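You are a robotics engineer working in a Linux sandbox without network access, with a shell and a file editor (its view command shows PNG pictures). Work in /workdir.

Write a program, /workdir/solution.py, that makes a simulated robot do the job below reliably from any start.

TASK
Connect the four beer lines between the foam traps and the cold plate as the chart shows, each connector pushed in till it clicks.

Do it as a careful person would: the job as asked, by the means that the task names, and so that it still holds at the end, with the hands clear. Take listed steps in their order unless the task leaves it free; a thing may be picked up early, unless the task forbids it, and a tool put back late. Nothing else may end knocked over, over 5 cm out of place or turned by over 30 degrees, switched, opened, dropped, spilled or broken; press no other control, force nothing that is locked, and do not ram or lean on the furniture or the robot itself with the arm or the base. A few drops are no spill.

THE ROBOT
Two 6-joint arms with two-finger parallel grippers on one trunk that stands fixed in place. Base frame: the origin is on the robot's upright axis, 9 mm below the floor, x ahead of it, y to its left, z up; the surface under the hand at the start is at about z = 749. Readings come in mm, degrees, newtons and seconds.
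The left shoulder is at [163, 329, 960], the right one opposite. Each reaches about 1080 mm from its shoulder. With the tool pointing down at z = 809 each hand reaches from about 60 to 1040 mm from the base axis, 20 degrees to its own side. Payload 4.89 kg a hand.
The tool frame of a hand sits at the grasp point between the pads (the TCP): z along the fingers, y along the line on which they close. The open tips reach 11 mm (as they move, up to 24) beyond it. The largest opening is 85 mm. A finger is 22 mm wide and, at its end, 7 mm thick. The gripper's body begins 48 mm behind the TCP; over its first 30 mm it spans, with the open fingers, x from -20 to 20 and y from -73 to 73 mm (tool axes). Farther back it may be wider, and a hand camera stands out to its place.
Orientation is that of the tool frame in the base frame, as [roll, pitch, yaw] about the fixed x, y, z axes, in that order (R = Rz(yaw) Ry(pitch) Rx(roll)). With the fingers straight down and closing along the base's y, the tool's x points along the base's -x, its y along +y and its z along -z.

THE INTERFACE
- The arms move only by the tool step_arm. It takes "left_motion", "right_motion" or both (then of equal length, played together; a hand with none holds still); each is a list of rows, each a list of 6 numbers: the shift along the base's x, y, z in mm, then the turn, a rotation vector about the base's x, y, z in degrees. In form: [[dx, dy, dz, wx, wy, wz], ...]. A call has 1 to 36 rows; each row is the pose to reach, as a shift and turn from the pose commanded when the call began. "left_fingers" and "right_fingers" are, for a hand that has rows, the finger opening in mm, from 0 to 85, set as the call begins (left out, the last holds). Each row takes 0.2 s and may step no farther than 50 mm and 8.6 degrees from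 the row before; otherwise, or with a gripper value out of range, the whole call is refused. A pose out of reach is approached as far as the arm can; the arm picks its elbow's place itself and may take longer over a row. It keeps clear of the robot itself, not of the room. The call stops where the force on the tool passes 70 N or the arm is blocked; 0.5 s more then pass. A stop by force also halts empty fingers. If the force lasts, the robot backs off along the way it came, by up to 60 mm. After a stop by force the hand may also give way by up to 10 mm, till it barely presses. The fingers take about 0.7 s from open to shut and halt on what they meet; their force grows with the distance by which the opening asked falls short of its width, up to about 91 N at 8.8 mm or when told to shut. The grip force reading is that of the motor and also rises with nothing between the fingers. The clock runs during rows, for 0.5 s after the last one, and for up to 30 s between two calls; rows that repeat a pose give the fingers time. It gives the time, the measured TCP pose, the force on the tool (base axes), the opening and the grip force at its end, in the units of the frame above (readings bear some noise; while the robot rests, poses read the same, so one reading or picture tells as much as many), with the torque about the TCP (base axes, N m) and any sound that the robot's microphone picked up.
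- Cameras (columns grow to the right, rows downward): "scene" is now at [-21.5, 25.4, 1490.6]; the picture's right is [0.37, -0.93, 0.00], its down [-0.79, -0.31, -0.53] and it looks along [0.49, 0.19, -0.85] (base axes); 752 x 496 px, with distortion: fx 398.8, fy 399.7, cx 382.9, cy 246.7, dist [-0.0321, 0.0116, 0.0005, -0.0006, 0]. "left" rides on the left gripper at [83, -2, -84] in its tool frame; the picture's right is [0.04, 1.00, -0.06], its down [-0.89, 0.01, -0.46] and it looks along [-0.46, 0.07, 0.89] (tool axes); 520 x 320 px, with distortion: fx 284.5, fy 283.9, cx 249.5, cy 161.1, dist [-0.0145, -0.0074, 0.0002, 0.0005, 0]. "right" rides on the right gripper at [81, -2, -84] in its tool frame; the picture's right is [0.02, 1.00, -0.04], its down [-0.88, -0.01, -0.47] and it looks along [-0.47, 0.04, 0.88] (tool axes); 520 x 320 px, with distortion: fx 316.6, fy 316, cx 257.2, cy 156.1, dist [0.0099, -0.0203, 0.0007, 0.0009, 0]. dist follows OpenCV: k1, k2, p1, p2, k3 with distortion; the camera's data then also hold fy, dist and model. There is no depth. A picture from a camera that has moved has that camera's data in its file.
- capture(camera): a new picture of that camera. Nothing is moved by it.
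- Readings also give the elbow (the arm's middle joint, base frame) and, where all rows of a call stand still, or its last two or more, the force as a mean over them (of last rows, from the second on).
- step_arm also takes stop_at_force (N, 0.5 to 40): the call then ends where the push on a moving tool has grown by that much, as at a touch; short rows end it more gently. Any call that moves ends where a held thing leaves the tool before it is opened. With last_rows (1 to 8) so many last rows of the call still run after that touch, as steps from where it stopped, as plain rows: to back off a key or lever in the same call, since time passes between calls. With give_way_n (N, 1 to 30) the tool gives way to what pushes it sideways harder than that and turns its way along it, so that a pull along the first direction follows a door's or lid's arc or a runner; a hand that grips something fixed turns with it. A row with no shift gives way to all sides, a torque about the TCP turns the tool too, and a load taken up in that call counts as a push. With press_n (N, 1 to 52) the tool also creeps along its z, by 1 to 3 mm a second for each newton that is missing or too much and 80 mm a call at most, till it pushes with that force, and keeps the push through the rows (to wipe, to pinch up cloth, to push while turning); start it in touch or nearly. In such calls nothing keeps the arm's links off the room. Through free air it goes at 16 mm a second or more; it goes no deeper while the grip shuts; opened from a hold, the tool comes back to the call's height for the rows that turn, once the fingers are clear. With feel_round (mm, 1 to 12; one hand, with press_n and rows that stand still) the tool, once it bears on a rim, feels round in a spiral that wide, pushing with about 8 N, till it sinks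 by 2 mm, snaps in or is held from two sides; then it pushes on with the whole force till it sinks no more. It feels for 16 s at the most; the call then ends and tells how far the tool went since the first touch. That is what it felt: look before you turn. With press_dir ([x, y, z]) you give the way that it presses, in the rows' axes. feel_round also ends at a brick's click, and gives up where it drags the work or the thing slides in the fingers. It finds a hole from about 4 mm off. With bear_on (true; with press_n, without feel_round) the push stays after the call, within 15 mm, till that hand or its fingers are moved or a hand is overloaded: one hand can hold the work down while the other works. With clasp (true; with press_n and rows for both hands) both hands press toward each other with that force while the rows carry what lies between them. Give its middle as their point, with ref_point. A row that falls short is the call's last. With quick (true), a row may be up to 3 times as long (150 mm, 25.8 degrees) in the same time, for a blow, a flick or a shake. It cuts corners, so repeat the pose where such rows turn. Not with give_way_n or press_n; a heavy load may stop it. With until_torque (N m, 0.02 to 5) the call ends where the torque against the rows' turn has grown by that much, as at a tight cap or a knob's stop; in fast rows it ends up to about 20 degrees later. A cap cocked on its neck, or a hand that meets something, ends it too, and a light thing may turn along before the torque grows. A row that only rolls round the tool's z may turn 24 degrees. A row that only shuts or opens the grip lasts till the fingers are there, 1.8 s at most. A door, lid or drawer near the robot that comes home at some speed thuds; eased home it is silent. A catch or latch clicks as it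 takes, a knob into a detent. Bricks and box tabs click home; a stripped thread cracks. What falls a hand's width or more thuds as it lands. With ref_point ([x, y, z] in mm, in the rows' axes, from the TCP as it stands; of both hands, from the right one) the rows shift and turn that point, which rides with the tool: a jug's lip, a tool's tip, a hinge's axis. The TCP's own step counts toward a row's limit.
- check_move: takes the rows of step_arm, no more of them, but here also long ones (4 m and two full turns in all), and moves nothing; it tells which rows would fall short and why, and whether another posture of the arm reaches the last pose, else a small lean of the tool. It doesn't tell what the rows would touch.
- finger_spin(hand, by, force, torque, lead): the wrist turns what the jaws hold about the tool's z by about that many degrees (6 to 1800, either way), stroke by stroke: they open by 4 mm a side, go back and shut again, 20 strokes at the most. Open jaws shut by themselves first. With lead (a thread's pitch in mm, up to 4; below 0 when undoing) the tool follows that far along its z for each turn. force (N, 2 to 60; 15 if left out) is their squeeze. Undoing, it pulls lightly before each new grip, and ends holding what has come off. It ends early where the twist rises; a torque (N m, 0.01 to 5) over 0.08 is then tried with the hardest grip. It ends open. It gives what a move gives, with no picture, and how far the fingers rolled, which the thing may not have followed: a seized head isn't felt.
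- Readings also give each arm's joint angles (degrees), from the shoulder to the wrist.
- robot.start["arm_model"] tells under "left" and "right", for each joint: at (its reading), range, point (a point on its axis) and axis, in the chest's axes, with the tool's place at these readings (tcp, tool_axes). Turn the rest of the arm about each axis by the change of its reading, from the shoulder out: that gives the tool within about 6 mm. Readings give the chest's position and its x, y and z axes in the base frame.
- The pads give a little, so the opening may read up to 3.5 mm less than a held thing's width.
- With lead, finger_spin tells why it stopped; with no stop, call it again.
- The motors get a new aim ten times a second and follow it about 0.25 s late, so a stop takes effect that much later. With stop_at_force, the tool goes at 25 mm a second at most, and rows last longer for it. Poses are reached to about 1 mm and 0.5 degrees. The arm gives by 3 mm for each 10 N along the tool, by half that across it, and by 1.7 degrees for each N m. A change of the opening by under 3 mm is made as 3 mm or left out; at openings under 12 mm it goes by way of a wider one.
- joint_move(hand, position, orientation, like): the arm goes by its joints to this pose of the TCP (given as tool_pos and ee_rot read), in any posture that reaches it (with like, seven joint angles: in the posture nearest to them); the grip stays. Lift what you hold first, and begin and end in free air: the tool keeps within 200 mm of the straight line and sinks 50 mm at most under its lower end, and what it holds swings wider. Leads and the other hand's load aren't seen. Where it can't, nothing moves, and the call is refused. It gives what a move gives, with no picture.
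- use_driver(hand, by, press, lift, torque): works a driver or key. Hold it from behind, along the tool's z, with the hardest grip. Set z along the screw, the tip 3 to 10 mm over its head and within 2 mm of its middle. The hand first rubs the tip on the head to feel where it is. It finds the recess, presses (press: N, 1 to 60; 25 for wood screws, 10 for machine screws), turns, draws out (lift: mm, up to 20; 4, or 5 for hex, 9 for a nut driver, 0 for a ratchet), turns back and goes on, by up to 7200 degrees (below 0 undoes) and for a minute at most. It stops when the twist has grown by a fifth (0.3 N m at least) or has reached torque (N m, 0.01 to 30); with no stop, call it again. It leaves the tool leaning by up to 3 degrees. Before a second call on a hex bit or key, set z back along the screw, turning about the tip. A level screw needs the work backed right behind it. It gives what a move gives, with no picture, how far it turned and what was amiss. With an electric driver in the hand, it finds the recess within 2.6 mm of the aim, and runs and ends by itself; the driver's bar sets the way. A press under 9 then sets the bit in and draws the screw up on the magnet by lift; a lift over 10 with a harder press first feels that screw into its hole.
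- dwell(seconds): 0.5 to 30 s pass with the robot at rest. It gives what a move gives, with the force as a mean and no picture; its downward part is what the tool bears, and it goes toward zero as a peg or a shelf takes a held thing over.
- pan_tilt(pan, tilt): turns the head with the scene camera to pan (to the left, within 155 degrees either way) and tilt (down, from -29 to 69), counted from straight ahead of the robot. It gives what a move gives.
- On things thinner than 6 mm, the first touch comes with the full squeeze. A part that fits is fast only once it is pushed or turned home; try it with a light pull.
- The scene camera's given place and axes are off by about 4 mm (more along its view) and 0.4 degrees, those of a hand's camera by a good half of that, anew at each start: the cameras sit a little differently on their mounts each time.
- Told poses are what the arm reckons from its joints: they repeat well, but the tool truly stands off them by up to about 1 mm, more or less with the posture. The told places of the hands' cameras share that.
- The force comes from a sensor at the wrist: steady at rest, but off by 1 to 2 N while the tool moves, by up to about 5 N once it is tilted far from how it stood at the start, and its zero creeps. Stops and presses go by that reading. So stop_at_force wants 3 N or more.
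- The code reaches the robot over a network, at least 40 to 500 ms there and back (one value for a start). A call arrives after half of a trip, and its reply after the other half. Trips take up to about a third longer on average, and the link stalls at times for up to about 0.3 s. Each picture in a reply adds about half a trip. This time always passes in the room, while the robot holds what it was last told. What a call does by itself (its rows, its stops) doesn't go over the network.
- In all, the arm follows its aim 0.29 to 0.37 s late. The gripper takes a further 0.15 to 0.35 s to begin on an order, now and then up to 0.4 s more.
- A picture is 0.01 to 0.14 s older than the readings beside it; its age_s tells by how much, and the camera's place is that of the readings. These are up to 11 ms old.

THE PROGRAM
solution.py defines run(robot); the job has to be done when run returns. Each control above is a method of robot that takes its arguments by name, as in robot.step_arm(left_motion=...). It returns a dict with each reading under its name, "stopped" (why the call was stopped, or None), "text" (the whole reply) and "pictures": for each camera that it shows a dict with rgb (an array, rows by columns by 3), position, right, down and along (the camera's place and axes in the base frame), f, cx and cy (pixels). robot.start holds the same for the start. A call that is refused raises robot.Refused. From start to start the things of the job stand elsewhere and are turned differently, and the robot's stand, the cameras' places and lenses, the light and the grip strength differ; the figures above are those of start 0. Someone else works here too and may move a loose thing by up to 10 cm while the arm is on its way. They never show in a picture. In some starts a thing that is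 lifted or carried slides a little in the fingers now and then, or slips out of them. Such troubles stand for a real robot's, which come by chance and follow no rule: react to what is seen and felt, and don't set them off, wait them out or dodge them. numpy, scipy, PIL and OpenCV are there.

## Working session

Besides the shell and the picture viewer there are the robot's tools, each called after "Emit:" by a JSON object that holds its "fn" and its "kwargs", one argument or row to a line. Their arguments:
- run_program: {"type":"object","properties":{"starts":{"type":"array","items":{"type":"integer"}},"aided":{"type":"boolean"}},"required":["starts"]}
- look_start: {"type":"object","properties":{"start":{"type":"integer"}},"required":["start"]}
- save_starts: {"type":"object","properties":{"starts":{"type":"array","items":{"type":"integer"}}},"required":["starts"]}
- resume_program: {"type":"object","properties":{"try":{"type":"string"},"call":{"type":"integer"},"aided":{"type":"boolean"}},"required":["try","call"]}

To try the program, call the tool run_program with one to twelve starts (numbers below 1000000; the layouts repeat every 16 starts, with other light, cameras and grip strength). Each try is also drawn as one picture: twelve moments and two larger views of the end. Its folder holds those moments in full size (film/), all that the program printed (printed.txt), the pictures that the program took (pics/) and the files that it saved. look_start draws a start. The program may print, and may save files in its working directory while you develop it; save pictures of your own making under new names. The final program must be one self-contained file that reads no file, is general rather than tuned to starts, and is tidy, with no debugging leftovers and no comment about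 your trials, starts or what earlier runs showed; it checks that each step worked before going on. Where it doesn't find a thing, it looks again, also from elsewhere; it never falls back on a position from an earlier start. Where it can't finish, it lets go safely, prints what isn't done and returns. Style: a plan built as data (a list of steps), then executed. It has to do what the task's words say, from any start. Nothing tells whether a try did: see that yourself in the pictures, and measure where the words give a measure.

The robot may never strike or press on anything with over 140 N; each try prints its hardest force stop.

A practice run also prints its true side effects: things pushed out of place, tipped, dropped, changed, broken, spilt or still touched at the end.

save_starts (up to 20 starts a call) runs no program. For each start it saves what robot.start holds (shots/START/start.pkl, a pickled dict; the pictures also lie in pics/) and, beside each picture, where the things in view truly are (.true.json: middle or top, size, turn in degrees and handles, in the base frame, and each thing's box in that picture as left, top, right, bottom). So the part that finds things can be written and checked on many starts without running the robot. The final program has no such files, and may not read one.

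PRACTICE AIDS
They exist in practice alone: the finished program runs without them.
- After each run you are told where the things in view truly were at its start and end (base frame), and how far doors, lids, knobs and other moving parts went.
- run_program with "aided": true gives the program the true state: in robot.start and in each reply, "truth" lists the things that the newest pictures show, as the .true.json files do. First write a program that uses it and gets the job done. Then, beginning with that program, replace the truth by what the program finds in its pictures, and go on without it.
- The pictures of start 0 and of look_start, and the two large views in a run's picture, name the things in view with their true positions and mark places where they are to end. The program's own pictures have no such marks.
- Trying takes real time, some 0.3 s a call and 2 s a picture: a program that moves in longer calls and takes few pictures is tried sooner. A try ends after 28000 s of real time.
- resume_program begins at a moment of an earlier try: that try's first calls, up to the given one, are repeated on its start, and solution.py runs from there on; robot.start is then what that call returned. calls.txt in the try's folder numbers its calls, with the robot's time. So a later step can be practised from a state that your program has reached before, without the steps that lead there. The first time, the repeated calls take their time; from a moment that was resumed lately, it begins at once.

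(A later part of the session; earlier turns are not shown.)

```bash
cd /workdir && cat src/10_head.py src/30_shapes.py src/50_arms.py
```

```text
"""Connect the four beer lines between the foam traps and the cold plate as the chart shows.

The left hand serves the foam traps and the right hand the cold plate. The robot finds the two
rows of sockets, calibrates each hand camera on them and reads the chart. Then, line by line, it
takes one connector in each hand, carries the line over and pushes each connector in until it
clicks. Lengths are in mm, angles in degrees and forces in newtons, all in the base frame.
"""
import functools
import itertools
from dataclasses import dataclass, field, replace

import cv2
import numpy as np
from scipy import ndimage
from scipy.optimize import least_squares
from scipy.spatial import cKDTree
from scipy.spatial.transform import Rotation

HANDS = ("left", "right")
OTHER = {"left": "right", "right": "left"}
SIDE = {"left": 1, "right": -1}
SOCKET_NAMES = {"left": ("ALE", "PALE", "PORTER", "CIDER"),
                "right": ("socket 1", "socket 2", "socket 3", "socket 4")}
COLOURS = ("red", "yellow", "blue", "white")
UP = np.array([0.0, 0.0, 1.0])

# Rough sizes of the things; places, heights and the sockets' spacing are measured at each start.
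TABLE_GUESS = 742.0
SOCKET_HEIGHT, SOCKET_PITCH, SOCKET_RADIUS = 40.0, 50.0, 11.5
BLOCK_HALF_WIDTH, BLOCK_DEPTH, BLOCK_HEIGHT = 111.0, 95.0, 78.0
TRAP_SETBACK, TRAP_HALF_WIDTH, TRAP_HEIGHT = 8.0, 95.0, 150.0
PIN_LENGTH, BARREL_LENGTH, BARREL_RADIUS, FERRULE_LENGTH = 13.7, 29.4, 7.8, 7.8
TUBE_RADIUS, TUBE_LENGTH, TUBE_STEP = 3.5, 470.0, 8.0
CHART_SETBACK = 260.0
# The table in front of the blocks, counted from between their faces: (inward, left) of two
# corners. A wall stands along its left edge.
WORK_AREA = (-262.0, -400.0), (70.0, 376.0)
BRINK = WORK_AREA[0][0] + 26.0


class Trouble(Exception):
    """A step did not work; the message says what was seen or felt."""


# ------------------------------------------------------------------------------------ geometry

def unit(v):
    v = np.asarray(v, float)
    return v / np.linalg.norm(v, axis=-1, keepdims=True)


def ahead(heading):
    """The level unit vector with this heading."""
    angle = np.radians(np.asarray(heading, float))
    return np.stack([np.cos(angle), np.sin(angle), 0.0 * angle], -1)


def heading_of(v):
    return float(np.degrees(np.arctan2(v[1], v[0])))


def wrap(angle):
    return (angle + 180.0) % 360.0 - 180.0


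def turn(vector):
    """The matrix of a rotation vector in degrees."""
    return Rotation.from_rotvec(vector, degrees=True).as_matrix()


def turn_between(first, second):
    """The rotation vector, in degrees about the base axes, that takes one frame to another."""
    return Rotation.from_matrix(second @ first.T).as_rotvec(degrees=True)


def tool_axes(heading, lean, roll=0.0):
    """Fingers down, tips leaning toward the heading, camera behind; roll moves the wrist right."""
    tilt = Rotation.from_euler("ZXY", [heading, roll, -lean], degrees=True).as_matrix()
    return tilt @ np.diag([-1.0, 1.0, -1.0])


class View:
    """A picture with its camera. A correction is a shift and a turn in the camera's own axes."""

    def __init__(self, picture, correction=np.zeros(6)):
        self.picture = picture
        self.rgb = np.asarray(picture["rgb"], np.float32)
        u, _, vt = np.linalg.svd(np.array([picture[k] for k in ("right", "down", "along")]).T)
        self.told = np.array(picture["position"], float), u @ vt
        self.focal = np.array([picture["f"], picture.get("fy", picture["f"])])
        self.centre = np.array([picture["cx"], picture["cy"]])
        self.dist = np.array(picture.get("dist", np.zeros(5)), float)
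        self.correct(correction)

    def correct(self, correction):
        position, axes = self.told
        self.position = position + axes @ correction[:3]
        self.axes = axes @ turn(correction[3:])

    def project(self, points):
        """Pixels of points; those behind the camera or far outside its field get -1000."""
        q = (np.asarray(points, float) - self.position) @ self.axes
        depth = np.maximum(q[..., 2], 1e-3)
        x, y = np.clip(q[..., 0] / depth, -9, 9), np.clip(q[..., 1] / depth, -9, 9)
        k1, k2, p1, p2, k3 = self.dist
        r = x * x + y * y
        gain = 1 + r * (k1 + r * (k2 + r * k3))
        bent = np.stack([x * gain + 2 * p1 * x * y + p2 * (r + 2 * x * x),
                         y * gain + 2 * p2 * x * y + p1 * (r + 2 * y * y)], -1)
        return np.where((r < 3)[..., None], bent * self.focal + self.centre, -1000.0)

    def rays(self, pixels):
        pixels = np.asarray(pixels, float)
        matrix = np.array([[self.focal[0], 0, self.centre[0]], [0, self.focal[1], self.centre[1]],
                           [0, 0, 1]])
        flat = cv2.undistortPoints(pixels.reshape(-1, 1, 2), matrix, self.dist).reshape(-1, 2)
        rays = unit(np.c_[flat, np.ones(len(flat))] @ self.axes.T)
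        return rays.reshape(pixels.shape[:-1] + (3,))

    def on_plane(self, pixels, point, normal=UP):
        rays = self.rays(pixels)
        return self.position + rays * ((point - self.position) @ normal / (rays @ normal))[..., None]

    def sees(self, points, border=1.0):
        pixels = self.project(points)
        size = np.array(self.rgb.shape[1::-1]) - 1
        return np.all((pixels >= border) & (pixels <= size - border), axis=-1)

    def sees_past(self, points, shapes):
        """Which of the points are in the picture and not behind one of the convex shapes."""
        hidden = np.zeros(self.rgb.shape[:2], np.uint8)
        for shape in shapes:
            pixels = self.project(shape)
            pixels = pixels[pixels[:, 0] > -999].astype(np.int32)
            if len(pixels) > 2:
                cv2.fillConvexPoly(hidden, cv2.convexHull(pixels), 1)
        hidden = cv2.dilate(hidden, np.ones((3, 3))).astype(np.float32)
        return self.sees(points) & (self.sample(hidden, points) < 0.5)

    def colours(self, points, blur=0.0):
        rgb = cv2.GaussianBlur(self.rgb, (0, 0), blur) if blur else self.rgb
        return np.stack([self.sample(rgb[..., k], points) for k in range(3)], -1)

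    def sample(self, image, points):
        """Values of a one-channel image of this view at the pixels of the points."""
        pixels = self.project(points)
        return ndimage.map_coordinates(image, [pixels[..., 1], pixels[..., 0]], order=1,
                                       mode="nearest")

    def log_grey(self, blur):
        return np.log(cv2.GaussianBlur(self.rgb.mean(2), (0, 0), blur) + 6.0)


# -------------------------------------------------------------------------------------- shapes

@dataclass(eq=False)
class Pose:
    position: np.ndarray
    axes: np.ndarray

    def shifted(self, shift):
        return Pose(self.position + shift, self.axes)

    def drawn_back(self, distance):
        return self.shifted(-distance * self.axes[:, 2])

    def to_base(self, points):
        return np.asarray(points, float) @ self.axes.T + self.position

    def to_tool(self, points):
        return (np.asarray(points, float) - self.position) @ self.axes

    def toward(self, other, share):
        return Pose(self.position + share * (other.position - self.position),
                    turn(share * turn_between(self.axes, other.axes)) @ self.axes)

    def row_to(self, other):
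        return np.r_[other.position - self.position, turn_between(self.axes, other.axes)].tolist()


def pose_with(axes, tool_point, place):
    """The pose with these axes that brings a point of the tool frame to a place."""
    return Pose(place - axes @ np.asarray(tool_point, float), axes)


def box_points(low, high, counts=(2, 2, 2)):
    return np.array(list(itertools.product(*map(np.linspace, low, high, counts))))


def tip_reach(gap):
    """How far the finger tips stand beyond the TCP at this opening."""
    return np.interp(gap, [16, 26, 36, 60, 85], [24.4, 23.9, 23.0, 19.0, 11.0])


def finger_points(gap, side):
    """Points on the outline of one finger and its links, in the tool frame."""
    heights = [-48, -27, -12, 2, tip_reach(gap)]
    z = np.linspace(heights[0], heights[-1], 14)
    half_width = np.interp(z, heights, [20, 20, 12, 11, 11])
    thickness = np.interp(z, heights, [39, 31, 16, 9, 7])
    outline = [(x, y) for x in (-1, 1) for y in (0, 0.5, 1)] + [(x, 1) for x in (-0.5, 0, 0.5)]
    return np.vstack([np.c_[x * half_width, side * (gap / 2 + y * thickness), z]
                      for x, y in outline])


@functools.lru_cache(maxsize=None)
def hand_points(gap):
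    """Points on the outline of a gripper with its camera and wrist, in the tool frame."""
    body = [box_points((-20, -65, -78), (20, 65, -62), (4, 9, 2)),
            box_points((68, -18, -112), (102, 18, -72), (3, 3, 3))]
    rings = [radius * ahead(angle) + z * UP for angle in range(0, 360, 20)
             for radius, z in ((42, -85), (42, -115), (48, -145), (48, -180))]
    return np.vstack([finger_points(gap, -1), finger_points(gap, 1)] + body + rings)


class Rig:
    """The two blocks. Its frame lies on the table between them, in the plane of their faces."""

    def __init__(self, traps, plate):
        self.rows = {"left": traps, "right": plate}
        self.scale = (traps.pitch + plate.pitch) / (2 * SOCKET_PITCH)
        middle = (traps.middle + plate.middle) / 2
        self.table = middle[2] - self.scale * SOCKET_HEIGHT
        self.frame = Row(np.r_[middle[:2], self.table], heading_of(traps.middle - plate.middle) - 90)
        self.blocks = [self.box(row, 0, BLOCK_HALF_WIDTH, BLOCK_HEIGHT) for row in (traps, plate)]
        self.blocks.append(self.box(traps, TRAP_SETBACK, TRAP_HALF_WIDTH, TRAP_HEIGHT))
        self.plugs = {}

    def box(self, row, setback, half_width, height):
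        foot = self.frame.local(row.middle) * [1, 1, 0]
        return (foot + self.scale * np.array([setback, -half_width, -20]),
                foot + self.scale * np.array([BLOCK_DEPTH, half_width, height]))

    def socket(self, hand, number):
        return np.r_[self.rows[hand].sockets[number, :2], self.table + self.scale * SOCKET_HEIGHT]

    def clearance(self, points):
        """The least distance from points to the blocks and to what is plugged into them."""
        local = self.frame.local(points)
        return min(np.linalg.norm(local - np.clip(local, low, high), axis=-1).min()
                   for low, high in self.blocks + list(self.plugs.values()))

    def add_plug(self, hand, number):
        mouth = self.frame.local(self.socket(hand, number))
        self.plugs[hand, number] = mouth + [-45, -9, -60], mouth + [0, 9, 9]

    def outlines(self):
        return [self.frame.point(*box_points(low * [1, 1, 0], high, (9, 9, 9)).T)
                for low, high in self.blocks]

    def loop(self, trap, socket):
        """About where a line will lie on the table when it is plugged in at both ends."""
        first, second = (self.frame.local(self.socket(*end))[1] for end in zip(HANDS, (trap, socket)))
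        across, out, _ = ahead(np.arange(1, 180, 2)).T
        depth = 0.53 * TUBE_LENGTH - 0.42 * (first - second)
        return self.frame.point(-25 - (depth + 15) * out ** 0.75,
                                (first + second + (first - second) * across) / 2, BARREL_RADIUS)


# ---------------------------------------------------------------------------------------- arms

STIFFNESS = 3.0


class Linkage:
    """Where an arm's wrist stands for a pose of its tool, from the robot's arm model."""

    def __init__(self, model, chest):
        points = np.array(model["point"]) + chest
        tcp, tool_z = np.array(model["tcp"]) + chest, np.array(model["tool_axes"][2])
        self.base = points[0]
        self.shoulder = np.r_[points[0, :2], points[1, 2]]
        self.hand_length = (tcp - points[5]) @ tool_z
        centre = tcp - self.hand_length * tool_z
        self.wrist_length = np.linalg.norm(centre - points[5])
        across = np.array(model["axis"][1])
        across *= np.sign(across @ np.cross(UP, centre - self.base))
        self.wrist_offset = (centre - self.base) @ across
        self.forearm_offset = (points[4] - self.base) @ across
        self.length = sum(np.linalg.norm(np.cross(points[b] - points[a], across))
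                          for a, b in ((1, 3), (3, 4)))

    def wrist(self, pose):
        """The wrist's centre and the end of the forearm."""
        centre = pose.position - self.hand_length * pose.axes[:, 2]
        radius = max(np.hypot(*(centre - self.base)[:2]), abs(self.wrist_offset))
        heading = heading_of(centre - self.base) - np.degrees(np.arcsin(self.wrist_offset / radius))
        across = ahead(heading + 90)
        forward = unit(np.cross(pose.axes[:, 2], across))
        return centre, (centre - self.wrist_length * forward
                        + (self.forearm_offset - self.wrist_offset) * across)

    def reaches(self, pose):
        """Neither folded against its own base nor stretched straight."""
        centre, forearm = self.wrist(pose)
        return (np.hypot(*(centre - self.base)[:2]) > 228
                and np.linalg.norm(centre - self.shoulder) > 290
                and np.linalg.norm(forearm - self.base) < self.length - 6)


def nearest_on(path, pose):
    """The pose on a path that lies nearest to a pose."""
    weights, nearest = np.array([1, 1, 1, 0.3, 0.3, 0.3]), []
    for first, second in zip(path, path[1:]):
        leg, offset = weights * first.row_to(second), weights * first.row_to(pose)
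        share = np.clip(offset @ leg / (leg @ leg + 1e-9), 0, 1)
        nearest.append((np.linalg.norm(offset - share * leg), first.toward(second, share)))
    return min(nearest, key=lambda pair: pair[0])[1]


class Arms:
    """Moves the hands through poses and keeps the newest readings and sounds."""

    def __init__(self, robot):
        self.robot, self.reading, self.sounds = robot, robot.start, []
        self.aim = {hand: self.pose(hand) for hand in HANDS}
        self.correction = {camera: np.zeros(6) for camera in HANDS + ("scene",)}
        chest = np.array(robot.start["chest position"])
        self.linkage = {hand: Linkage(robot.start["arm_model"][hand], chest) for hand in HANDS}
        self.eye = {hand: self.pose(hand).to_tool(robot.start["pictures"][hand]["position"])
                    for hand in HANDS}

    def pose(self, hand):
        axes = Rotation.from_euler("xyz", self.reading[hand + "_ee_rot"], degrees=True)
        return Pose(np.array(self.reading[hand + "_tool_pos"], float), axes.as_matrix())

    def force(self, hand):
        return np.array(self.reading[hand + "_ft_force"], float)

    def gap(self, hand):
        return float(self.reading[hand + "_finger_gap"])

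    def heard(self, sound):
        return any(sound in noise for noise in self.sounds)

    def look(self, camera):
        picture = self.robot.capture(camera=camera)["pictures"][camera]
        return View(picture, self.correction[camera])

    def viewpoint(self, hand, target, axes, distance, angle=17.0):
        """The pose whose camera sees the target this far off, this many degrees from the tool's z."""
        sight = np.array([-np.sin(np.radians(angle)), 0.0, np.cos(np.radians(angle))])
        return pose_with(axes, self.eye[hand] + distance * sight, target)

    def can_follow(self, hand, path):
        rows = [self.aim[hand].row_to(pose) for pose in path]
        try:
            return "short" not in self.robot.check_move(**{hand + "_motion": rows})["text"]
        except self.robot.Refused:
            return False

    def move(self, paths, fingers=None, step=40.0, **options):
        """Take each hand through its poses, in step with the other. Gives why it stopped, or None."""
        rows = {hand: [] for hand in paths}
        last = {hand: self.aim[hand] for hand in paths}
        for leg in zip(*paths.values()):
            goals = dict(zip(paths, leg))
            spans = np.array([last[hand].row_to(goal) for hand, goal in goals.items()])
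            count = int(np.ceil(max(np.linalg.norm(spans[:, :3], axis=1).max() / step,
                                    np.linalg.norm(spans[:, 3:], axis=1).max() / 7.0, 1.0)))
            for hand, goal in goals.items():
                rows[hand] += [last[hand].toward(goal, (i + 1) / count) for i in range(count)]
            last = goals
        options.update({hand + "_fingers": float(gap) for hand, gap in (fingers or {}).items()})
        for first in range(0, len(next(iter(rows.values()))), 24):
            stopped = self.play({hand: rows[hand][first:first + 24] for hand in rows}, options)
            if stopped:
                return stopped
        return None

    def play(self, rows, options):
        motions = {hand + "_motion": [self.aim[hand].row_to(pose) for pose in poses]
                   for hand, poses in rows.items()}
        self.reading = self.robot.step_arm(**motions, **options)
        if self.reading.get("heard"):
            self.sounds.append(str(self.reading["heard"]))
        stopped = self.reading["stopped"]
        for hand, poses in rows.items():
            if not stopped:
                self.aim[hand] = poses[-1]
            elif "row's line" in stopped:
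                self.aim[hand] = nearest_on([self.aim[hand]] + poses, self.pose(hand))
            else:
                self.aim[hand] = self.pose(hand)
        return stopped

    def go(self, hand, *path, fingers=None, **options):
        return self.move({hand: path}, None if fingers is None else {hand: fingers}, **options)

    def set_fingers(self, hand, gap):
        self.go(hand, self.aim[hand], fingers=gap)

    def settle(self, hand, goal, within):
        """In free air, take out what is left between the measured pose and the goal."""
        for _ in range(3):
            error = np.array(self.pose(hand).row_to(goal))
            if np.linalg.norm(error[:3]) < within and np.linalg.norm(error[3:]) < 1.5 * within:
                break
            aim = self.aim[hand]
            self.go(hand, Pose(aim.position + 0.8 * error[:3], turn(0.6 * error[3:]) @ aim.axes))
        self.aim[hand] = self.pose(hand)
```

```bash
cd /workdir && cat src/60_grips.py; cat dev/devwrap.py build.sh
```

```text
# --------------------------------------------------------------------------------------- grips

LEAN = 11.0
CARRY_HEIGHT = 75.0
# Steps aside (inward, left, up) at the beginning and at the end of a way, the shortest first.
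DETOURS = list(itertools.product((0, -35, -80, 40), (0, -70), (0, 45, 100, 170)))
DETOUR_PAIRS = sorted(itertools.product(DETOURS, repeat=2),
                      key=lambda pair: np.linalg.norm(pair, axis=1).sum())


@dataclass(eq=False)
class End:
    """One end of a line: its hand and socket, how it was last seen, and where grips failed."""
    colour: str
    hand: str
    socket: int
    plugged: bool = False
    moved_clear: bool = False
    connector: Piece = None
    tube: list = field(default_factory=list)
    misses: list = field(default_factory=list)

    def __str__(self):
        return f"the {self.colour} line's connector for {SOCKET_NAMES[self.hand][self.socket]}"

    def missed(self, piece, firm):
        return sum(firm == was_firm and np.linalg.norm(piece.centre - place) < 12
                   for place, was_firm in self.misses)


@dataclass(eq=False)
class Grip:
    """A way to take a piece. Only a firm one, square on the barrel, will do for plugging in."""
    end: End
    hand: str
    piece: Piece
    firm: bool
    lean: float
    gap: float
    pose: Pose
    cost: float

    @property
    def near(self):
        return self.pose.drawn_back(16)

    @property
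    def hover(self):
        return self.pose.drawn_back(80).shifted(25 * UP)

    @property
    def slant(self):
        """The level way in which the hand leans sideways, as long as the sine of that angle."""
        across = self.pose.axes[:, 1]
        return -across[2] * unit(across * [1, 1, 0])

    @property
    def by_the_tips(self):
        """Leaning so far, the upper finger hardly reaches the middle of what lies on the table."""
        return np.linalg.norm(self.slant) > 0.45

    @property
    def lead(self):
        """How much of the line hangs between the fingers and the barrel."""
        if self.piece.radius > TUBE_RADIUS:
            return 0.0
        seen = self.end.connector
        return min(np.linalg.norm(seen.centre - self.piece.centre), 130.0) if seen else 130.0

    @property
    def tip(self):
        """The tip of the connector's pin, in the tool frame."""
        return self.pose.to_tool(self.piece.point(BARREL_LENGTH / 2 + PIN_LENGTH))


def grip_pose(piece, offset, heading, lean, roll):
    """The pose that has the piece between the pads, with the finger tips just off the table."""
    axes = tool_axes(heading, lean, roll)
    tips = box_points((-11, -piece.radius - 7, tip_reach(0)), (11, piece.radius + 7, tip_reach(0)))
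    depth = (piece.radius + (tips @ axes[2]).min() - 0.3) / axes[2, 2]
    return pose_with(axes, [0, 0, depth], piece.point(*offset))


def landings(piece, top, firm):
    """Where the fingers can come down beside a piece: (cost, offset, opening, perched).

    Perched fingers stand on other tubes and reach only the upper half of a barrel.
    """
    clutter = top.others(piece.colour) * top.seen
    bulky, loosely = top.wider_than(clutter, 13), not firm and piece.radius > TUBE_RADIUS
    for along in (-3, 11, -13) if loosely else (-3,):
        for room, across, cost in ((14, 0, 0.0), (6, 0, 0.5), (7, 3, 1.2), (7, -3, 1.2)):
            a, b = np.meshgrid(np.arange(-12, 12.1), piece.radius + np.arange(1.5, room / 2 + 7.5))
            under = piece.point(along + np.r_[a, a], across + np.r_[b, -b])
            area, cost = top.at(clutter, under).sum(), cost + abs(along) / 12
            if area < 60:
                yield cost + area / 20, (along, across), 2 * piece.radius + room, False
            elif loosely and top.at(bulky, under).sum() < 30:
                yield cost + 3.0, (along, across), 2 * piece.radius + room, True


class Planner:
    """Chooses poses that the arms reach and that keep clear of the blocks and the wall."""

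    def __init__(self, arms, rig):
        self.arms, self.rig, self.frame = arms, rig, rig.frame

    def fits(self, hand, pose, gap, margin=2.5):
        linkage, wall = self.arms.linkage[hand], WORK_AREA[1][1]
        if not linkage.reaches(pose):
            return False
        if self.frame.local(np.array(linkage.wrist(pose)))[:, 1].max() > wall - 76:
            return False
        points = pose.to_base(hand_points(gap))
        return (self.frame.local(points)[:, 1].max() < wall
                and self.rig.clearance(points) > margin)

    def leg_fits(self, hand, first, second, gap, margin=2.5):
        """The same for the straight way between two poses, but for its very beginning."""
        span = first.row_to(second)
        count = int(max(np.linalg.norm(span[:3]) / 16, np.linalg.norm(span[3:]) / 6) + 0.99)
        return all(self.fits(hand, first.toward(second, (k + 1) / count), gap, margin)
                   for k in range(count))

    def ways(self, hand, goal, gap):
        """Ways of three poses from where a hand is to a goal, the most direct first."""
        start = self.arms.aim[hand]

        def beside(pose, detour):
            return pose.shifted(self.frame.point(*detour) - self.frame.middle)

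        @functools.lru_cache(maxsize=None)
        def leaves(detour):
            return self.leg_fits(hand, start, beside(start, detour), gap)

        @functools.lru_cache(maxsize=None)
        def arrives(detour):
            return self.leg_fits(hand, goal, beside(goal, detour), gap)

        for out, back in DETOUR_PAIRS:
            path = [beside(start, out), beside(goal, back), goal]
            if leaves(out) and arrives(back) and self.leg_fits(hand, *path[:2], gap, 10.0):
                yield path

    def swing(self, pose):
        """How far a hand is turned to the left from facing the blocks."""
        return wrap(heading_of(pose.axes[:, 1]) - 90 - self.frame.heading)

    def hands_apart(self, poses):
        """Whether two poses, one for each hand, leave room between the grippers and wrists."""
        spines = []
        for hand, pose in poses.items():
            centre, forearm = self.arms.linkage[hand].wrist(pose)
            spines.append(np.vstack([np.linspace(pose.position, centre, 6), forearm,
                                     pose.to_base([50, 0, -90])]))
        return np.linalg.norm(spines[0][:, None] - spines[1], axis=2).min() > 165

    def overview(self, hand, shift=(0.0, 0.0)):
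        """A pose from which a hand's camera sees its half of the table between open fingers."""
        for lean, left in itertools.product((-17, -10, -3, 4, 12), (170, 145, 120)):
            target = self.frame.point(shift[0] - 150, SIDE[hand] * left + shift[1], 0)
            pose = self.arms.viewpoint(hand, target, tool_axes(self.frame.heading, lean), 410)
            if self.fits(hand, pose, 85):
                return pose
        raise Trouble(f"the {hand} hand cannot get above the lines")

    def aside(self, hand):
        """A pose in which a hand leaves the table to the other."""
        overview = self.overview(hand)
        for left, inward in itertools.product((230, 0), (0, -80, -160)):
            shift = inward * self.frame.inward + SIDE[hand] * left * self.frame.left
            pose = overview.shifted(shift + (0 if left else 180) * UP)
            if self.fits(hand, pose, 85):
                return pose
        return overview

    def mouth(self, grip, pitch=0.0):
        """The pose that has the held pin's tip at the mouth of its socket, or None."""
        socket, inward = self.rig.socket(grip.hand, grip.end.socket), self.frame.inward
        for roll in (0, 6, 12, -6, 18, -12, 24, 30):
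            pose = pose_with(tool_axes(self.frame.heading, grip.lean + pitch, roll), grip.tip, socket)
            poses = pose.shifted(-9 * inward), self.standby(pose), pose.shifted(PIN_LENGTH * inward)
            pushed = pose.shifted((PIN_LENGTH + 10) * inward)
            if (all(self.fits(grip.hand, p, 16, 0.0) for p in poses)
                    and self.arms.linkage[grip.hand].reaches(pushed)):
                return pose
        return None

    def standby(self, mouth):
        return mouth.shifted(-22 * self.frame.inward + 45 * UP)

    def best_grip(self, end, piece, top, firm, hands):
        """The cheapest grip on a piece that the hand can reach with room for its fingers."""
        if firm:
            stances = itertools.product(hands, (0,), (LEAN, 16, 21, 26, 31), (0, 6, -6, 11, -11))
        else:
            rolls = (0, 8, 16, 23, 30, 36) if piece.radius > TUBE_RADIUS else (0, 8, 16)
            stances = itertools.product(hands, (0, 180), (LEAN, 0, 22, -11, 33),
                                        sorted({side * roll for roll in rolls for side in (-1, 1)}))
        options = sorted((cost + abs(lean - LEAN) / 12 + abs(roll) / 8 + back / 180 + 5 * (hand != end.hand),
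                          hand, piece.heading + back, lean, roll, offset, gap)
                         for (hand, back, lean, roll), (cost, offset, gap, perched)
                         in itertools.product(stances, landings(piece, top, firm))
                         if not perched or (lean == 0 and abs(roll) < 10))
        for cost, hand, heading, lean, roll, offset, gap in options:
            grip = Grip(end, hand, piece, firm, lean, gap, grip_pose(piece, offset, heading, lean, roll),
                        cost + 3 * end.missed(piece, firm))
            if (abs(wrap(heading - self.frame.heading)) <= 150
                    and self.fits(hand, grip.pose, gap) and self.fits(hand, grip.hover, 36)
                    and self.leg_fits(hand, grip.pose, grip.hover, gap)
                    and (not firm or self.mouth(grip))):
                return grip
        return None

    def firm_grip(self, end, top):
        if end.connector is None or end.missed(end.connector, True) > 1:
            return None
        return self.best_grip(end, end.connector, top, True, [end.hand])

    def any_grip(self, end, top, hands=HANDS):
        """A grip by which an end can be laid elsewhere: on its barrel, or on the tube near it."""
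        pieces = [(0.0, end.connector)] if end.connector else []
        pieces += [(3.0 + k * TUBE_STEP / 30, piece) for k, piece in enumerate(end.tube[:40])
                   if k % 2 == 0 and piece.score > 0.4]
        best = None
        for extra, piece in pieces:
            if best and best.cost <= extra:
                break
            grip = self.best_grip(end, piece, top, False, hands)
            if grip and (best is None or grip.cost + extra < best.cost):
                best = replace(grip, cost=grip.cost + extra)
        return best

    def resting_poses(self, grip, top, far_end, tied, loops):
        """Poses that lay a held end on bare table where a firm grip will fit, the best first.

        Unless it is tied, the line's far end is pushed or drawn along. The loops are where other
        lines will lie. Each pose comes with the way that the connector will point.
        """
        piece, hand, loops = grip.piece, grip.end.hand, cKDTree(loops)

        def exposure(points):
            inward, left, _ = self.frame.local(points).T
            outside = (abs(left - 15) - 270).clip(0) + 3 * (BRINK - inward).clip(0)
            return (outside + (42 - loops.query(points)[0]).clip(0)) / 6

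        room = ndimage.distance_transform_edt(np.pad(top.others(piece.colour) < 0.5, 1))
        room = room[1:-1, 1:-1] * top.cell
        x, y, way = box_points((-215, -288, -30), (-47, 288, 135), (15, 49, 12)).T
        centres = self.frame.point(x, SIDE[hand] * y, BARREL_RADIUS)
        headings = self.frame.heading + SIDE[hand] * way
        free = np.min([top.at(room, centres + along * ahead(headings)) + slack for along, slack
                       in ((-45, 16), (-25, 8), (-10, 0), (10, 0), (30, 8))], axis=0)
        places = centres - grip.lead * ahead(headings) + (piece.radius - BARREL_RADIUS) * UP
        turns, moves = wrap(headings - piece.heading), np.linalg.norm(places - piece.centre, axis=1)
        spans = np.linalg.norm(centres - far_end.centre, axis=1)
        costs = (moves / 60 + 3 * (moves < 20) + abs(turns) / 35 + abs(way - 90) / 90
                 + (36 - free).clip(0) / 5 + (200 - y).clip(0) / 60 + exposure(centres))
        if tied:
            costs += (spans - TUBE_LENGTH + 50).clip(0) / 4
        else:
            span = np.linalg.norm(piece.point(grip.lead) - far_end.centre)
            pushes = 0.9 * (span - spans).clip(0) - (spans - max(span, TUBE_LENGTH)).clip(0)
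            costs += exposure(far_end.point(pushes))
            near_brink = any(self.frame.local(bit.centre)[0] < BRINK for bit in grip.end.tube[12:])
            costs += pushes.clip(0) / (8 if near_brink else 60)
        for k in np.argsort(costs)[:4000]:
            spin = turn(turns[k] * UP)
            pose = Pose(places[k] + spin @ (grip.pose.position - piece.centre), spin @ grip.pose.axes)
            laid = Piece(piece.colour, centres[k], headings[k], 1.0)
            if (abs(self.swing(grip.pose) + turns[k]) <= 155
                    and self.easy_to_take(hand, laid)
                    and all(self.fits(grip.hand, pose.shifted(up * UP), grip.gap) for up in (0, 100))):
                yield pose, ahead(headings[k])

    def easy_to_take(self, hand, connector):
        """Whether a firm grip fits even if the connector comes to lie a little off."""
        return any(all(self.fits(hand, pose.shifted(shift * self.frame.inward), 30)
                       for shift in (-10, 10))
                   for pose in (grip_pose(connector, (0, 0), connector.heading, 16, roll)
                                for roll in (6, -6)))




# ---- development wrapper
import pickle as _pk, sys as _sys, traceback as _tb, builtins as _bi
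DEV = {'tag': ''}
np.set_printoptions(precision=1, suppress=True, linewidth=200)
_out = open('out.txt', 'w')
def print(*a, **k):
    _bi.print(f"[{DEV.get('n',0)}]", *a, file=_out, flush=True)
def TRUTH(c):
    return [(t['centre'], t.get('tilt')) for t in (DEV.get('truth') or []) if t['name'] == c + ' connector']
np.set_printoptions(legacy='1.25')
class _Proxy:
    def __init__(s, r):
        s._r = r; s.start = r.start; s.Refused = r.Refused; s.log = []; s.calls = []; s.last = r.start
    def __getattr__(s, name):
        f = getattr(s._r, name)
        def call(**kw):
            DEV['n'] = DEV.get('n', 0) + 1
            r = f(**kw)
            st = []; fr = _sys._getframe(1)
            while fr and fr.f_code.co_name != 'run':
                st.append(fr.f_code.co_name); fr = fr.f_back
            st = [x for x in st if x not in ('look', 'play', 'move', 'go') and x[0] != '<']
            if name == 'capture':
                job = DEV.get('job'); c = kw['camera']; DEV['truth'] = r.get('truth')
                s.log.append(dict(tag=f"#{DEV['n']} {DEV['tag']} " + '/'.join(st[:2]), kind=DEV['tag'], stack=st, n=DEV['n'], cam=c, pic=r['pictures'][c], truth=r.get('truth'), ctx=DEV.get('ctx'),
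                                  corr=job.arms.correction[c].copy() if job else np.zeros(6),
                                  read={k: v for k, v in s.last.items() if k not in ('pictures', 'arm_model', 'truth', 'text')}))
            elif 'left_tool_pos' in r:
                s.last = r
                s.calls.append(dict(n=DEV['n'], name=name, stack=st, kw={k: (v[-1] if 'motion' in k else v) for k, v in kw.items()},
                                    read={k: v for k, v in r.items() if k not in ('pictures', 'arm_model', 'truth', 'text')}))
            return r
        return call
_init = Job.__init__
def _job_init(self, *a, **k):
    _init(self, *a, **k); DEV['job'] = self
Job.__init__ = _job_init
_run = run
def run(robot):
    p = _Proxy(robot)
    try:
        _run(p)
    except Exception:
        print('CRASH', _tb.format_exc()); _bi.print('CRASH')
    job = DEV.get('job')
    _pk.dump(p.log, open('log.pkl', 'wb'))
    _pk.dump(dict(calls=p.calls, rows={h: (r.middle, r.heading, r.pitch) for h, r in job.rig.rows.items()}, corr=job.arms.correction,
                  table=getattr(job, 'table', None), chart=getattr(job, 'chart', None)), open('info.pkl', 'wb'))
#!/bin/sh
cd /workdir; cat src/*.py > solution.py; [ "$1" = final ] || cat dev/devwrap.py >> solution.py; python3 -m py_compile solution.py; rm -rf __pycache__; wc -l solution.py
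```

```bash
cd /workdir && cat src/20_sockets.py src/40_table.py src/45_chart.py; cat dev/ed.py; cat dev/sum.sh dev/o.sh
```

```text
# ------------------------------------------------------------------------------------- sockets

@dataclass(eq=False)
class Row:
    """Four sockets on an upright face, numbered from the left; heading is the way in."""
    middle: np.ndarray
    heading: float
    pitch: float = SOCKET_PITCH
    score: float = 0.0

    @property
    def inward(self):
        return ahead(self.heading)

    @property
    def left(self):
        return ahead(self.heading + 90)

    @property
    def sockets(self):
        return self.middle + np.outer([1.5, 0.5, -0.5, -1.5], self.left) * self.pitch

    def point(self, inward, left, up):
        inward, left, up = (np.asarray(a, float)[..., None] for a in (inward, left, up))
        return self.middle + inward * self.inward + left * self.left + up * UP

    def local(self, points):
        return (points - self.middle) @ np.array([self.inward, self.left, UP]).T


def face_circle(row, radius, angles):
    """Offsets on the face of a row; angle 0 is up."""
    a = np.radians(np.asarray(angles, float))[..., None]
    return np.asarray(radius)[..., None] * (np.sin(a) * row.left + np.cos(a) * UP)


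def dark_spots(view, height):
    """Dark blobs of a socket's size, placed on the level plane at this height."""
    found = []
    for sigma in 1.3 * 1.35 ** np.arange(9):
        response = view.log_grey(1.7 * sigma) - view.log_grey(0.8 * sigma)
        peaks = (response == ndimage.maximum_filter(response, 5)) & (response > 0.04)
        pixels = np.argwhere(peaks)[:, ::-1].astype(float)
        if len(pixels):
            points = view.on_plane(pixels, height * UP)
            depth = (points - view.position) @ view.axes[:, 2]
            size = sigma * depth / view.focal[0]
            keep = (size > 4.5) & (size < 8.5) & (np.hypot(points[:, 0], points[:, 1]) < 1400)
            found += zip(response[peaks][keep], points[keep])
    spots = np.empty((0, 3))
    for _, point in sorted(found, key=lambda f: -f[0])[:900]:
        if not np.any(np.linalg.norm(spots - point, axis=1) < 9):
            spots = np.vstack([spots, point])
    return spots


def find_rows(view, height):
    """Rows of four dark discs on a plain lighter face, the best first."""
    spots = dark_spots(view, height)
    if len(spots) < 4:
        return []
    tree, grey, rows = cKDTree(spots), view.log_grey(0.5), []
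    for i, j in tree.query_pairs(3.5 * SOCKET_PITCH):
        first, last = sorted([spots[i], spots[j]], key=lambda p: -p[1])
        pitch, heading = np.linalg.norm(first - last) / 3, heading_of(first - last) - 90
        if pitch < 0.82 * SOCKET_PITCH or abs(heading) > 60:
            continue
        misses, which = tree.query(first + np.outer(np.arange(4) / 3, last - first))
        if misses.max() > 8:
            continue
        row = Row(spots[which].mean(0), heading, pitch)
        centres = row.sockets[:, None]
        inside = view.sample(grey, centres + face_circle(row, 7.0, np.arange(0, 360, 30)))
        outside = view.sample(grey, centres + face_circle(row, 18.0, np.arange(60, 301, 20)))
        below = view.sample(grey, np.array([row.point(0, a, -23) for a in range(-80, 81, 5)]))
        contrast = np.quantile(outside, 0.15, axis=1) - np.quantile(inside, 0.7, axis=1)
        row.score = np.sort(contrast)[:2].mean() - 3 * np.abs(np.diff(below)).mean()
        rows.append(row)
    return sorted((row for row in rows if row.score > 0.25), key=lambda row: -row.score)


def find_row_pair(view, height):
    """The foam traps' row and the cold plate's row, which stand side by side, or None."""
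    best, best_score = None, 0.0
    for traps, plate in itertools.permutations(find_rows(view, height), 2):
        inward, left, _ = plate.local(traps.middle)
        beside = 215 < left < 380 and abs(inward) < 70 and abs(traps.heading - plate.heading) < 25
        if beside and traps.score + plate.score > best_score:
            best, best_score = (traps, plate), traps.score + plate.score
    return best


def socket_pixel(view, row, guess):
    """The pixel of a socket's centre, from a circle fitted to its rim, or None if it is hidden."""
    grey = view.log_grey(0.7)
    angles = np.arange(0, 360, 7.5)
    spokes = np.c_[np.sin(np.radians(angles)), np.cos(np.radians(angles)), np.ones(len(angles))]
    centre, radius = np.array(guess, float), SOCKET_RADIUS * row.pitch / SOCKET_PITCH
    for reach in (5.0, 3.0, 2.0):
        radii = radius + np.arange(-reach, reach, 0.1)
        points = centre + face_circle(row, radii[None], angles[:, None])
        if not view.sees(points).all():
            return None
        slope = ndimage.gaussian_filter1d(view.sample(grey, points), 5, axis=1, order=1)
        rim = radii[slope.argmax(1)]
        fit = least_squares(lambda c: spokes @ c - rim, [0, 0, radius], loss="cauchy", f_scale=0.3)
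        centre, radius = centre + fit.x[0] * row.left + fit.x[1] * UP, fit.x[2]
    round_enough = np.mean(np.abs(fit.fun) < 0.7) > 0.7
    return view.project(centre) if round_enough and 8.5 < radius < 14 else None


def fit_row(sightings, row):
    """The row and the camera's correction that best explain (view, socket, pixel) sightings."""
    views = {id(view): view for view, _, _ in sightings}.values()
    spread = np.array([2.0, 2.0, 3.0, 0.25, 0.25, 0.25])

    def misfit(x):
        for view in views:
            view.correct(x[5:])
        sockets = Row(x[:3], x[3], x[4]).sockets
        errors = [(view.project(sockets[k]) - pixel) / 0.4 for view, k, pixel in sightings]
        return np.concatenate(errors + [x[5:] / spread])

    start = np.r_[row.middle, row.heading, row.pitch, np.zeros(6)]
    fit = least_squares(misfit, least_squares(misfit, start).x, loss="soft_l1", f_scale=2.0)
    error = 0.4 * np.median(np.abs(fit.fun[:-6]))
    return Row(fit.x[:3], fit.x[3], fit.x[4]), fit.x[5:], error


# --------------------------------------------------------------------------- lines on the table

def ramp(values, low, high):
    return np.clip((values - low) / (high - low), 0.0, 1.0)


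def peaks(score, least, apart):
    """The cells where a map is highest within some distance, the highest first."""
    tops = (score == ndimage.maximum_filter(score, 5)) & (score > least)
    found = []
    for cell in np.argwhere(tops)[np.argsort(-score[tops])[:200]]:
        if all(np.linalg.norm(cell - other) > apart for other in found):
            found.append(cell)
    return [tuple(cell) for cell in found]


def chroma(rgb):
    """Red and blue against green, as log ratios."""
    logs = np.log(rgb + 4.0 + 0.08 * rgb.max(-1, keepdims=True))
    return logs[..., ::2] - logs[..., 1:2]


def strong_colours(tint, slack=0.0):
    """How surely a chroma, counted from that of the background, is red, yellow or blue."""
    redder, bluer = tint[..., 0], tint[..., 1]
    hue, depth = np.degrees(np.arctan2(bluer, redder)), np.hypot(redder, bluer)
    return {"red": ramp(depth, 0.3, 0.65) * ramp(abs(hue) - slack, 38, 26),
            "yellow": ramp(depth, 0.15, 0.45) * ramp(abs(hue + 72) - slack, 32, 22),
            "blue": ramp(depth, 0.22, 0.5) * ramp(abs(hue - 105) - slack, 35, 24)}


def looks_empty(view, mouth, hiding):
    """Whether the socket at this frame's origin shows as a dark, colourless spot on its face."""
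    barrel = mouth.point(*box_points((-5, -4, 2), (-2, 4, 5), (3, 4, 3)).T)
    face = mouth.point(0, *np.meshgrid([-26, -22, -18, 18, 22, 26], [-5, 0, 5])).reshape(-1, 3)
    if not view.sees_past(barrel, hiding).all():
        return False
    barrel, face = view.colours(barrel).mean(0), view.colours(face).mean(0)
    return barrel.max() < 0.9 * face.max() and np.linalg.norm(chroma(barrel) - chroma(face)) < 0.4


@dataclass(eq=False)
class Piece:
    """A barrel or a bit of tube on the table; heading is toward the line's end."""
    colour: str
    centre: np.ndarray
    heading: float
    score: float
    radius: float = BARREL_RADIUS

    def point(self, along, across=0.0):
        along, across = (np.asarray(a, float)[..., None] for a in (along, across))
        return self.centre + along * ahead(self.heading) + across * ahead(self.heading + 90)


class TopView:
    """Pictures redrawn from above: for each cell, the lines' colours and whether it is bare."""

    def __init__(self, frame, low, high, cell):
        low, high = np.maximum(low, WORK_AREA[0]), np.minimum(high, WORK_AREA[1])
        self.frame, self.low, self.cell = frame, low, cell
        self.x, self.y = np.meshgrid(*(np.arange(a, b, cell) for a, b in zip(low, high)),
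                                     indexing="ij")
        self.points = frame.point(self.x, self.y, BARREL_RADIUS)
        self.paint = {colour: np.zeros(self.x.shape, np.float32) for colour in COLOURS}
        self.clutter = np.ones(self.x.shape, np.float32)
        self.seen = np.zeros(self.x.shape, np.float32)
        self.steepness = np.zeros(self.x.shape, np.float32)

    def add(self, view, hiding, table_chroma=None):
        """Draw in a view, less what the convex shapes hide. Gives the table's chroma in it."""
        seen = view.sees_past(self.points, hiding)
        if seen.sum() < 100:
            return table_chroma
        rgb = view.colours(self.points, 0.8)
        if table_chroma is None:
            middle = seen & (abs(self.x + 130) < 110) & (abs(self.y) < 280)
            table_chroma = np.median(chroma(rgb)[middle if middle.sum() > 100 else seen], axis=0)
        tint = chroma(rgb) - table_chroma
        paint = strong_colours(tint)
        # Deep shade has the hue of the yellow line, but is not brighter than what lies round it.
        shade = (tint[..., 1] < 0) * (tint[..., 0] > -0.1) * (rgb[..., 0] < np.median(rgb[seen, 0]))
        paint["yellow"] *= ramp(self.brighter(rgb[..., 0], seen), 0.08, 0.35)
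        pale = self.brighter(rgb[..., 1:].mean(2), seen) + 0.6 * tint.sum(2).clip(None, 0.25)
        paint["white"] = (ramp(pale, 0.2, 0.42) * ramp(tint.sum(2), 0.0, 0.12)
                          * ramp(sum(paint.values()), 0.7, 0.2))
        odd = ramp(np.linalg.norm(tint, axis=2), 0.3, 0.55) * ~shade
        clutter = np.maximum(odd, sum(paint.values()))
        steepness = seen * unit(view.position - self.points)[..., 2]
        better = steepness > self.steepness
        for old, new in [(self.clutter, clutter), (self.seen, seen), (self.steepness, steepness)]:
            old[better] = new[better]
        for colour in COLOURS:
            self.paint[colour][better] = paint[colour][better]
        return table_chroma

    def brighter(self, channel, seen):
        """The log ratio of a channel to its surroundings."""
        nearest = ndimage.distance_transform_edt(~seen, return_distances=False, return_indices=True)
        light = np.log(channel + 6.0)[tuple(nearest)]
        return light - cv2.medianBlur((45 * light).astype(np.uint8), int(52 / self.cell) | 1) / 45.0

    def at(self, image, points, outside=0.0):
        index = (self.frame.local(points)[..., :2] - self.low) / self.cell
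        return ndimage.map_coordinates(image, np.moveaxis(index, -1, 0), order=1, cval=outside)

    def stencil(self, heading, patches):
        """A filter that adds up weighted means over (along, across, weight) rectangles."""
        steps = np.arange(-int(52 / self.cell), int(52 / self.cell) + 1) * self.cell
        x, y = np.meshgrid(steps, steps, indexing="ij")
        c, s, _ = ahead(heading - self.frame.heading)
        kernel = np.zeros(x.shape, np.float32)
        for along, across, weight in patches:
            patch = np.ones(x.shape)
            for value, (low, high) in ((c * x + s * y, along), (c * y - s * x, across)):
                patch *= ramp(np.minimum(value - low, high - value), -self.cell / 2, self.cell / 2)
            kernel += weight * patch / patch.sum()
        return kernel

    def connectors(self, colour):
        """Barrels, the clearest first: wider than the tube behind them, with none of it ahead."""
        patches = [((-14, 14), (-4, 4), 0.3), ((16, 24), (-8, 8), -0.3), ((24, 44), (-9, 9), -0.7),
                   ((-46, -26), (-4, 4), 0.45)]
        for along, (inner, outer), weight in [((-14, 14), (4, 7.5), 0.45),
                                              ((-15, 15), (9.5, 15), -0.6),
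                                              ((-26, -17), (6, 13), -0.25)]:
            patches += [(along, (inner, outer), weight), (along, (-outer, -inner), weight)]
        headings = np.arange(0, 360, 10)
        scores = np.array([cv2.filter2D(self.paint[colour], -1, self.stencil(heading, patches),
                                        borderType=cv2.BORDER_CONSTANT) for heading in headings])
        best, way = scores.max(0), headings[scores.argmax(0)]
        found = [self.centred(Piece(colour, self.points[cell], way[cell], best[cell]))
                 for cell in peaks(best, 1.0, 45 / self.cell)]
        return [piece for piece in found if self.width(piece) > 11.5]

    def centred(self, piece):
        """The barrel, moved and turned onto the middle of its colour."""
        along, across = np.meshgrid(np.arange(-21, 21.1), np.arange(-10.5, 11))
        for _ in range(6):
            paint = self.at(self.paint[piece.colour], piece.point(along, across)) + 1e-6
            rear, front = (np.average(across, weights=paint * (abs(along - a) < 6)) for a in (-7, 7))
            forward = np.average(along, weights=paint * (abs(across) > 4))
            piece = replace(piece, centre=piece.point(forward, (rear + front) / 2),
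                            heading=piece.heading + 0.5 * np.degrees((front - rear) / 14))
        return piece

    def width(self, piece):
        along, across = np.meshgrid(np.arange(-10, 10.1), np.arange(-13, 13.1))
        return np.median(self.at(self.paint[piece.colour], piece.point(along, across)).sum(0))

    def follow(self, connector):
        """Bits of the tube, one to a step, from a connector back along its line."""
        fine, coarse = (cv2.GaussianBlur(self.paint[connector.colour], (0, 0), blur / self.cell)
                        for blur in (3.0, 12.0))
        ridge = fine * ramp(coarse, 0.55, 0.42)
        bends = np.array([-28, -16, -7, 0, 7, 16, 28])
        places = connector.point(-BARREL_LENGTH / 2 - FERRULE_LENGTH, np.arange(-15, 16, 3))[:, None]
        headings = np.full((len(places), 1), connector.heading, float)
        gains = np.zeros(len(places))
        for _ in range(int(TUBE_LENGTH / TUBE_STEP)):
            parent = np.repeat(np.arange(len(gains)), len(bends))
            bend = np.tile(bends, len(gains))
            heading = headings[parent, -1] + bend
            place = places[parent, -1] - TUBE_STEP * ahead(heading)
            gain = gains[parent] + self.at(ridge, place) - (bend / 45) ** 2
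            gain -= (np.linalg.norm(places[parent] - place[:, None], axis=2) < 0.8 * TUBE_STEP).any(1)
            order = np.argsort(-gain)
            _, first = np.unique(np.c_[place / 3, heading / 10][order].round(), axis=0,
                                 return_index=True)
            keep = order[np.sort(first)[:80]]
            places = np.concatenate([places[parent[keep]], place[keep, None]], axis=1)
            headings, gains = np.c_[headings[parent[keep]], heading[keep]], gain[keep]
        scores = self.at(ridge, places[0])
        last = np.argmax(np.cumsum(scores - 0.25))
        smooth = ndimage.gaussian_filter1d(headings[0], 1.0)
        return [Piece(connector.colour, places[0, k] - (BARREL_RADIUS - TUBE_RADIUS) * UP, smooth[k],
                      scores[k], TUBE_RADIUS) for k in range(2, last)]

    def tube_near(self, piece):
        """The bit of tube that lies about where this one was seen, or None."""
        along, across = np.meshgrid(np.arange(-12, 12.1, 2), np.arange(-4, 4.1))
        weights, best = np.exp(-(across / 3) ** 2), None
        for shift, swing in itertools.product(np.arange(-10, 10.1, 0.5), range(-24, 25, 4)):
            moved = replace(piece, centre=piece.point(0, shift), heading=piece.heading + swing)
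            paint = self.at(self.paint[piece.colour], moved.point(along, across))
            moved.score = np.average(paint, weights=weights)
            if moved.score > (best.score if best else 0.5):
                best = moved
        return best

    def others(self, colour):
        """The map of all that is not bare table, less the line of this colour."""
        own = cv2.dilate(self.paint[colour], np.ones((int(5 / self.cell) | 1,) * 2))
        rest = sum(self.paint[name] for name in COLOURS if name != colour)
        rest += self.wider_than(self.paint[colour], 24)
        return np.maximum(self.clutter - 2 * own, rest).clip(0, 1)

    def wider_than(self, image, width):
        disc = cv2.getStructuringElement(cv2.MORPH_ELLIPSE, (int(width / self.cell) | 1,) * 2)
        return cv2.morphologyEx(image, cv2.MORPH_OPEN, disc)

# --------------------------------------------------------------------------------------- chart

CHART_CELL = 1.5
CHART_SLOTS = np.array([0, 1, 2, 3, 4.55, 5.55, 6.55, 7.55])


def chart_picture(view, frame):
    """The view, redrawn on an upright plane behind the blocks."""
    left, up = np.meshgrid(np.arange(345, -400, -CHART_CELL), np.arange(340, 0, -CHART_CELL))
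    points = frame.point(CHART_SETBACK, left, up)
    return view.colours(points) * view.sees(points)[..., None]


def line_tops(paint, paper):
    """Where a drawn line comes up from below and ends in a dot, the best first."""
    y, x = np.mgrid[-20:21, -20:21] * CHART_CELL
    distance = np.hypot(x, y)
    ring = (distance > 12) & (distance < 18) & (y < 6)
    parts = [(paint, distance < 7), (paint, (abs(x) < 3) & (y > 8) & (y < 24)),
             (paper, ring & (x < -8)), (paper, ring & (x > 8)),
             (1 - paint, ring & (abs(x) < 4))]
    score = np.prod([cv2.filter2D(image, -1, mask / mask.sum()) for image, mask in parts], axis=0)
    return [peak[::-1] for peak in peaks(cv2.GaussianBlur(score, (0, 0), 1.0), 0.2, 14)[:3]]


def outline_depth(light, spot):
    """How clearly a pale dot with a dark outline is drawn near a spot."""
    spokes = np.array([ahead(angle)[:2] for angle in range(150, 391, 20)])
    radii = np.arange(6, 12, 0.5) / CHART_CELL
    depths = []
    for shift in itertools.product(range(-3, 4), repeat=2):
        centre = spot + shift
        inside, rim = (ndimage.map_coordinates(light, p.T[::-1], order=1, mode="nearest")
                       for p in (centre + 1.5 * spokes, centre + spokes[:, None] * radii[:, None]))
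        depths.append(inside.min() - np.quantile(rim.min(0), 0.8))
    return max(depths)


def read_chart(view, frame):
    """For each colour, its foam trap and its cold plate socket (from the left), or None."""
    rgb = chart_picture(view, frame)
    smooth = cv2.GaussianBlur(rgb, (0, 0), 1.0)
    middle = smooth[60:170, 160:370].reshape(-1, 3)
    paper_rgb = np.median(middle[middle[:, 2] >= np.quantile(middle[:, 2], 0.6)], axis=0)
    tint = chroma(smooth) - chroma(paper_rgb)
    paper = ramp(np.linalg.norm(tint, axis=2), 0.4, 0.15) * (smooth[..., 1] > 0.3 * paper_rgb[1])
    tops = {colour: line_tops(paint, paper) for colour, paint in strong_colours(tint, 12).items()}
    light, best, best_depth = np.log(rgb.mean(2) + 6.0), None, 0.04
    for pairs in itertools.product(*(itertools.combinations(t, 2) for t in tops.values())):
        dots = sorted((*dot, colour) for colour, pair in zip(tops, pairs) for dot in pair)
        places, colours = np.array([dot[:2] for dot in dots]), [dot[2] for dot in dots]
        if len(set(colours[:3])) < 3:
            continue
        for white in itertools.product(range(4), range(4, 8)):
            slots = [k for k in range(8) if k not in white]
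            powers = np.vander(CHART_SLOTS - CHART_SLOTS.mean(), 3)
            terms = np.linalg.lstsq(powers[slots], places, rcond=None)[0]
            row, (bend, pitch, _) = powers @ terms, np.linalg.norm(terms, axis=1)
            if np.abs(row[slots] - places).max() > 0.11 * pitch or bend > 0.05 * pitch:
                continue
            depth = min(outline_depth(light, row[k]) for k in white)
            if depth > best_depth:
                names = dict(zip(slots, colours))
                best_depth, best = depth, {
                    colour: [k % 4 for k in range(8) if names.get(k, "white") == colour]
                    for colour in COLOURS}
    return best


def ed(f,*pairs):
    f='/workdir/'+f; s=open(f).read()
    for p in pairs:
        if len(p)==2:
            assert s.count(p[0])==1,(f,s.count(p[0]),p[0]); s=s.replace(*p)
        else:
            a=s.index(p[0]); b=s.index(p[1],a+1) if p[1] else len(s); s=s[:a]+p[2]+s[b:]
    open(f,'w').write(s)
#!/bin/sh
# short summary of runs
for d in "$@"; do echo "== $d  $(tail -1 $d/out.txt | cut -c1-200)"; grep -h "Trying\|CRASH\|Error\|STEP lay" $d/out.txt | cut -c1-230; echo "   pushes: $(grep -h '  push' $d/out.txt | awk '{printf "%s%s ", ($2=="push+"?"+":""), ($0~/snap/?"S":"-")}')"; done
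#!/bin/sh
# o.sh RUN a b : compact log between two calls
awk -F'[][]' -v a=$2 -v b=$3 '$2>=a && $2<=b' runs/$1/out.txt | grep -v "^\[[0-9]*\]   \(red\|yellow\|blue\|white\)" | sed "s/array//g; s/line's connector for//; s/  */ /g; s/\.0,/,/g; s/\.0]/]/g" | cut -c1-190
```

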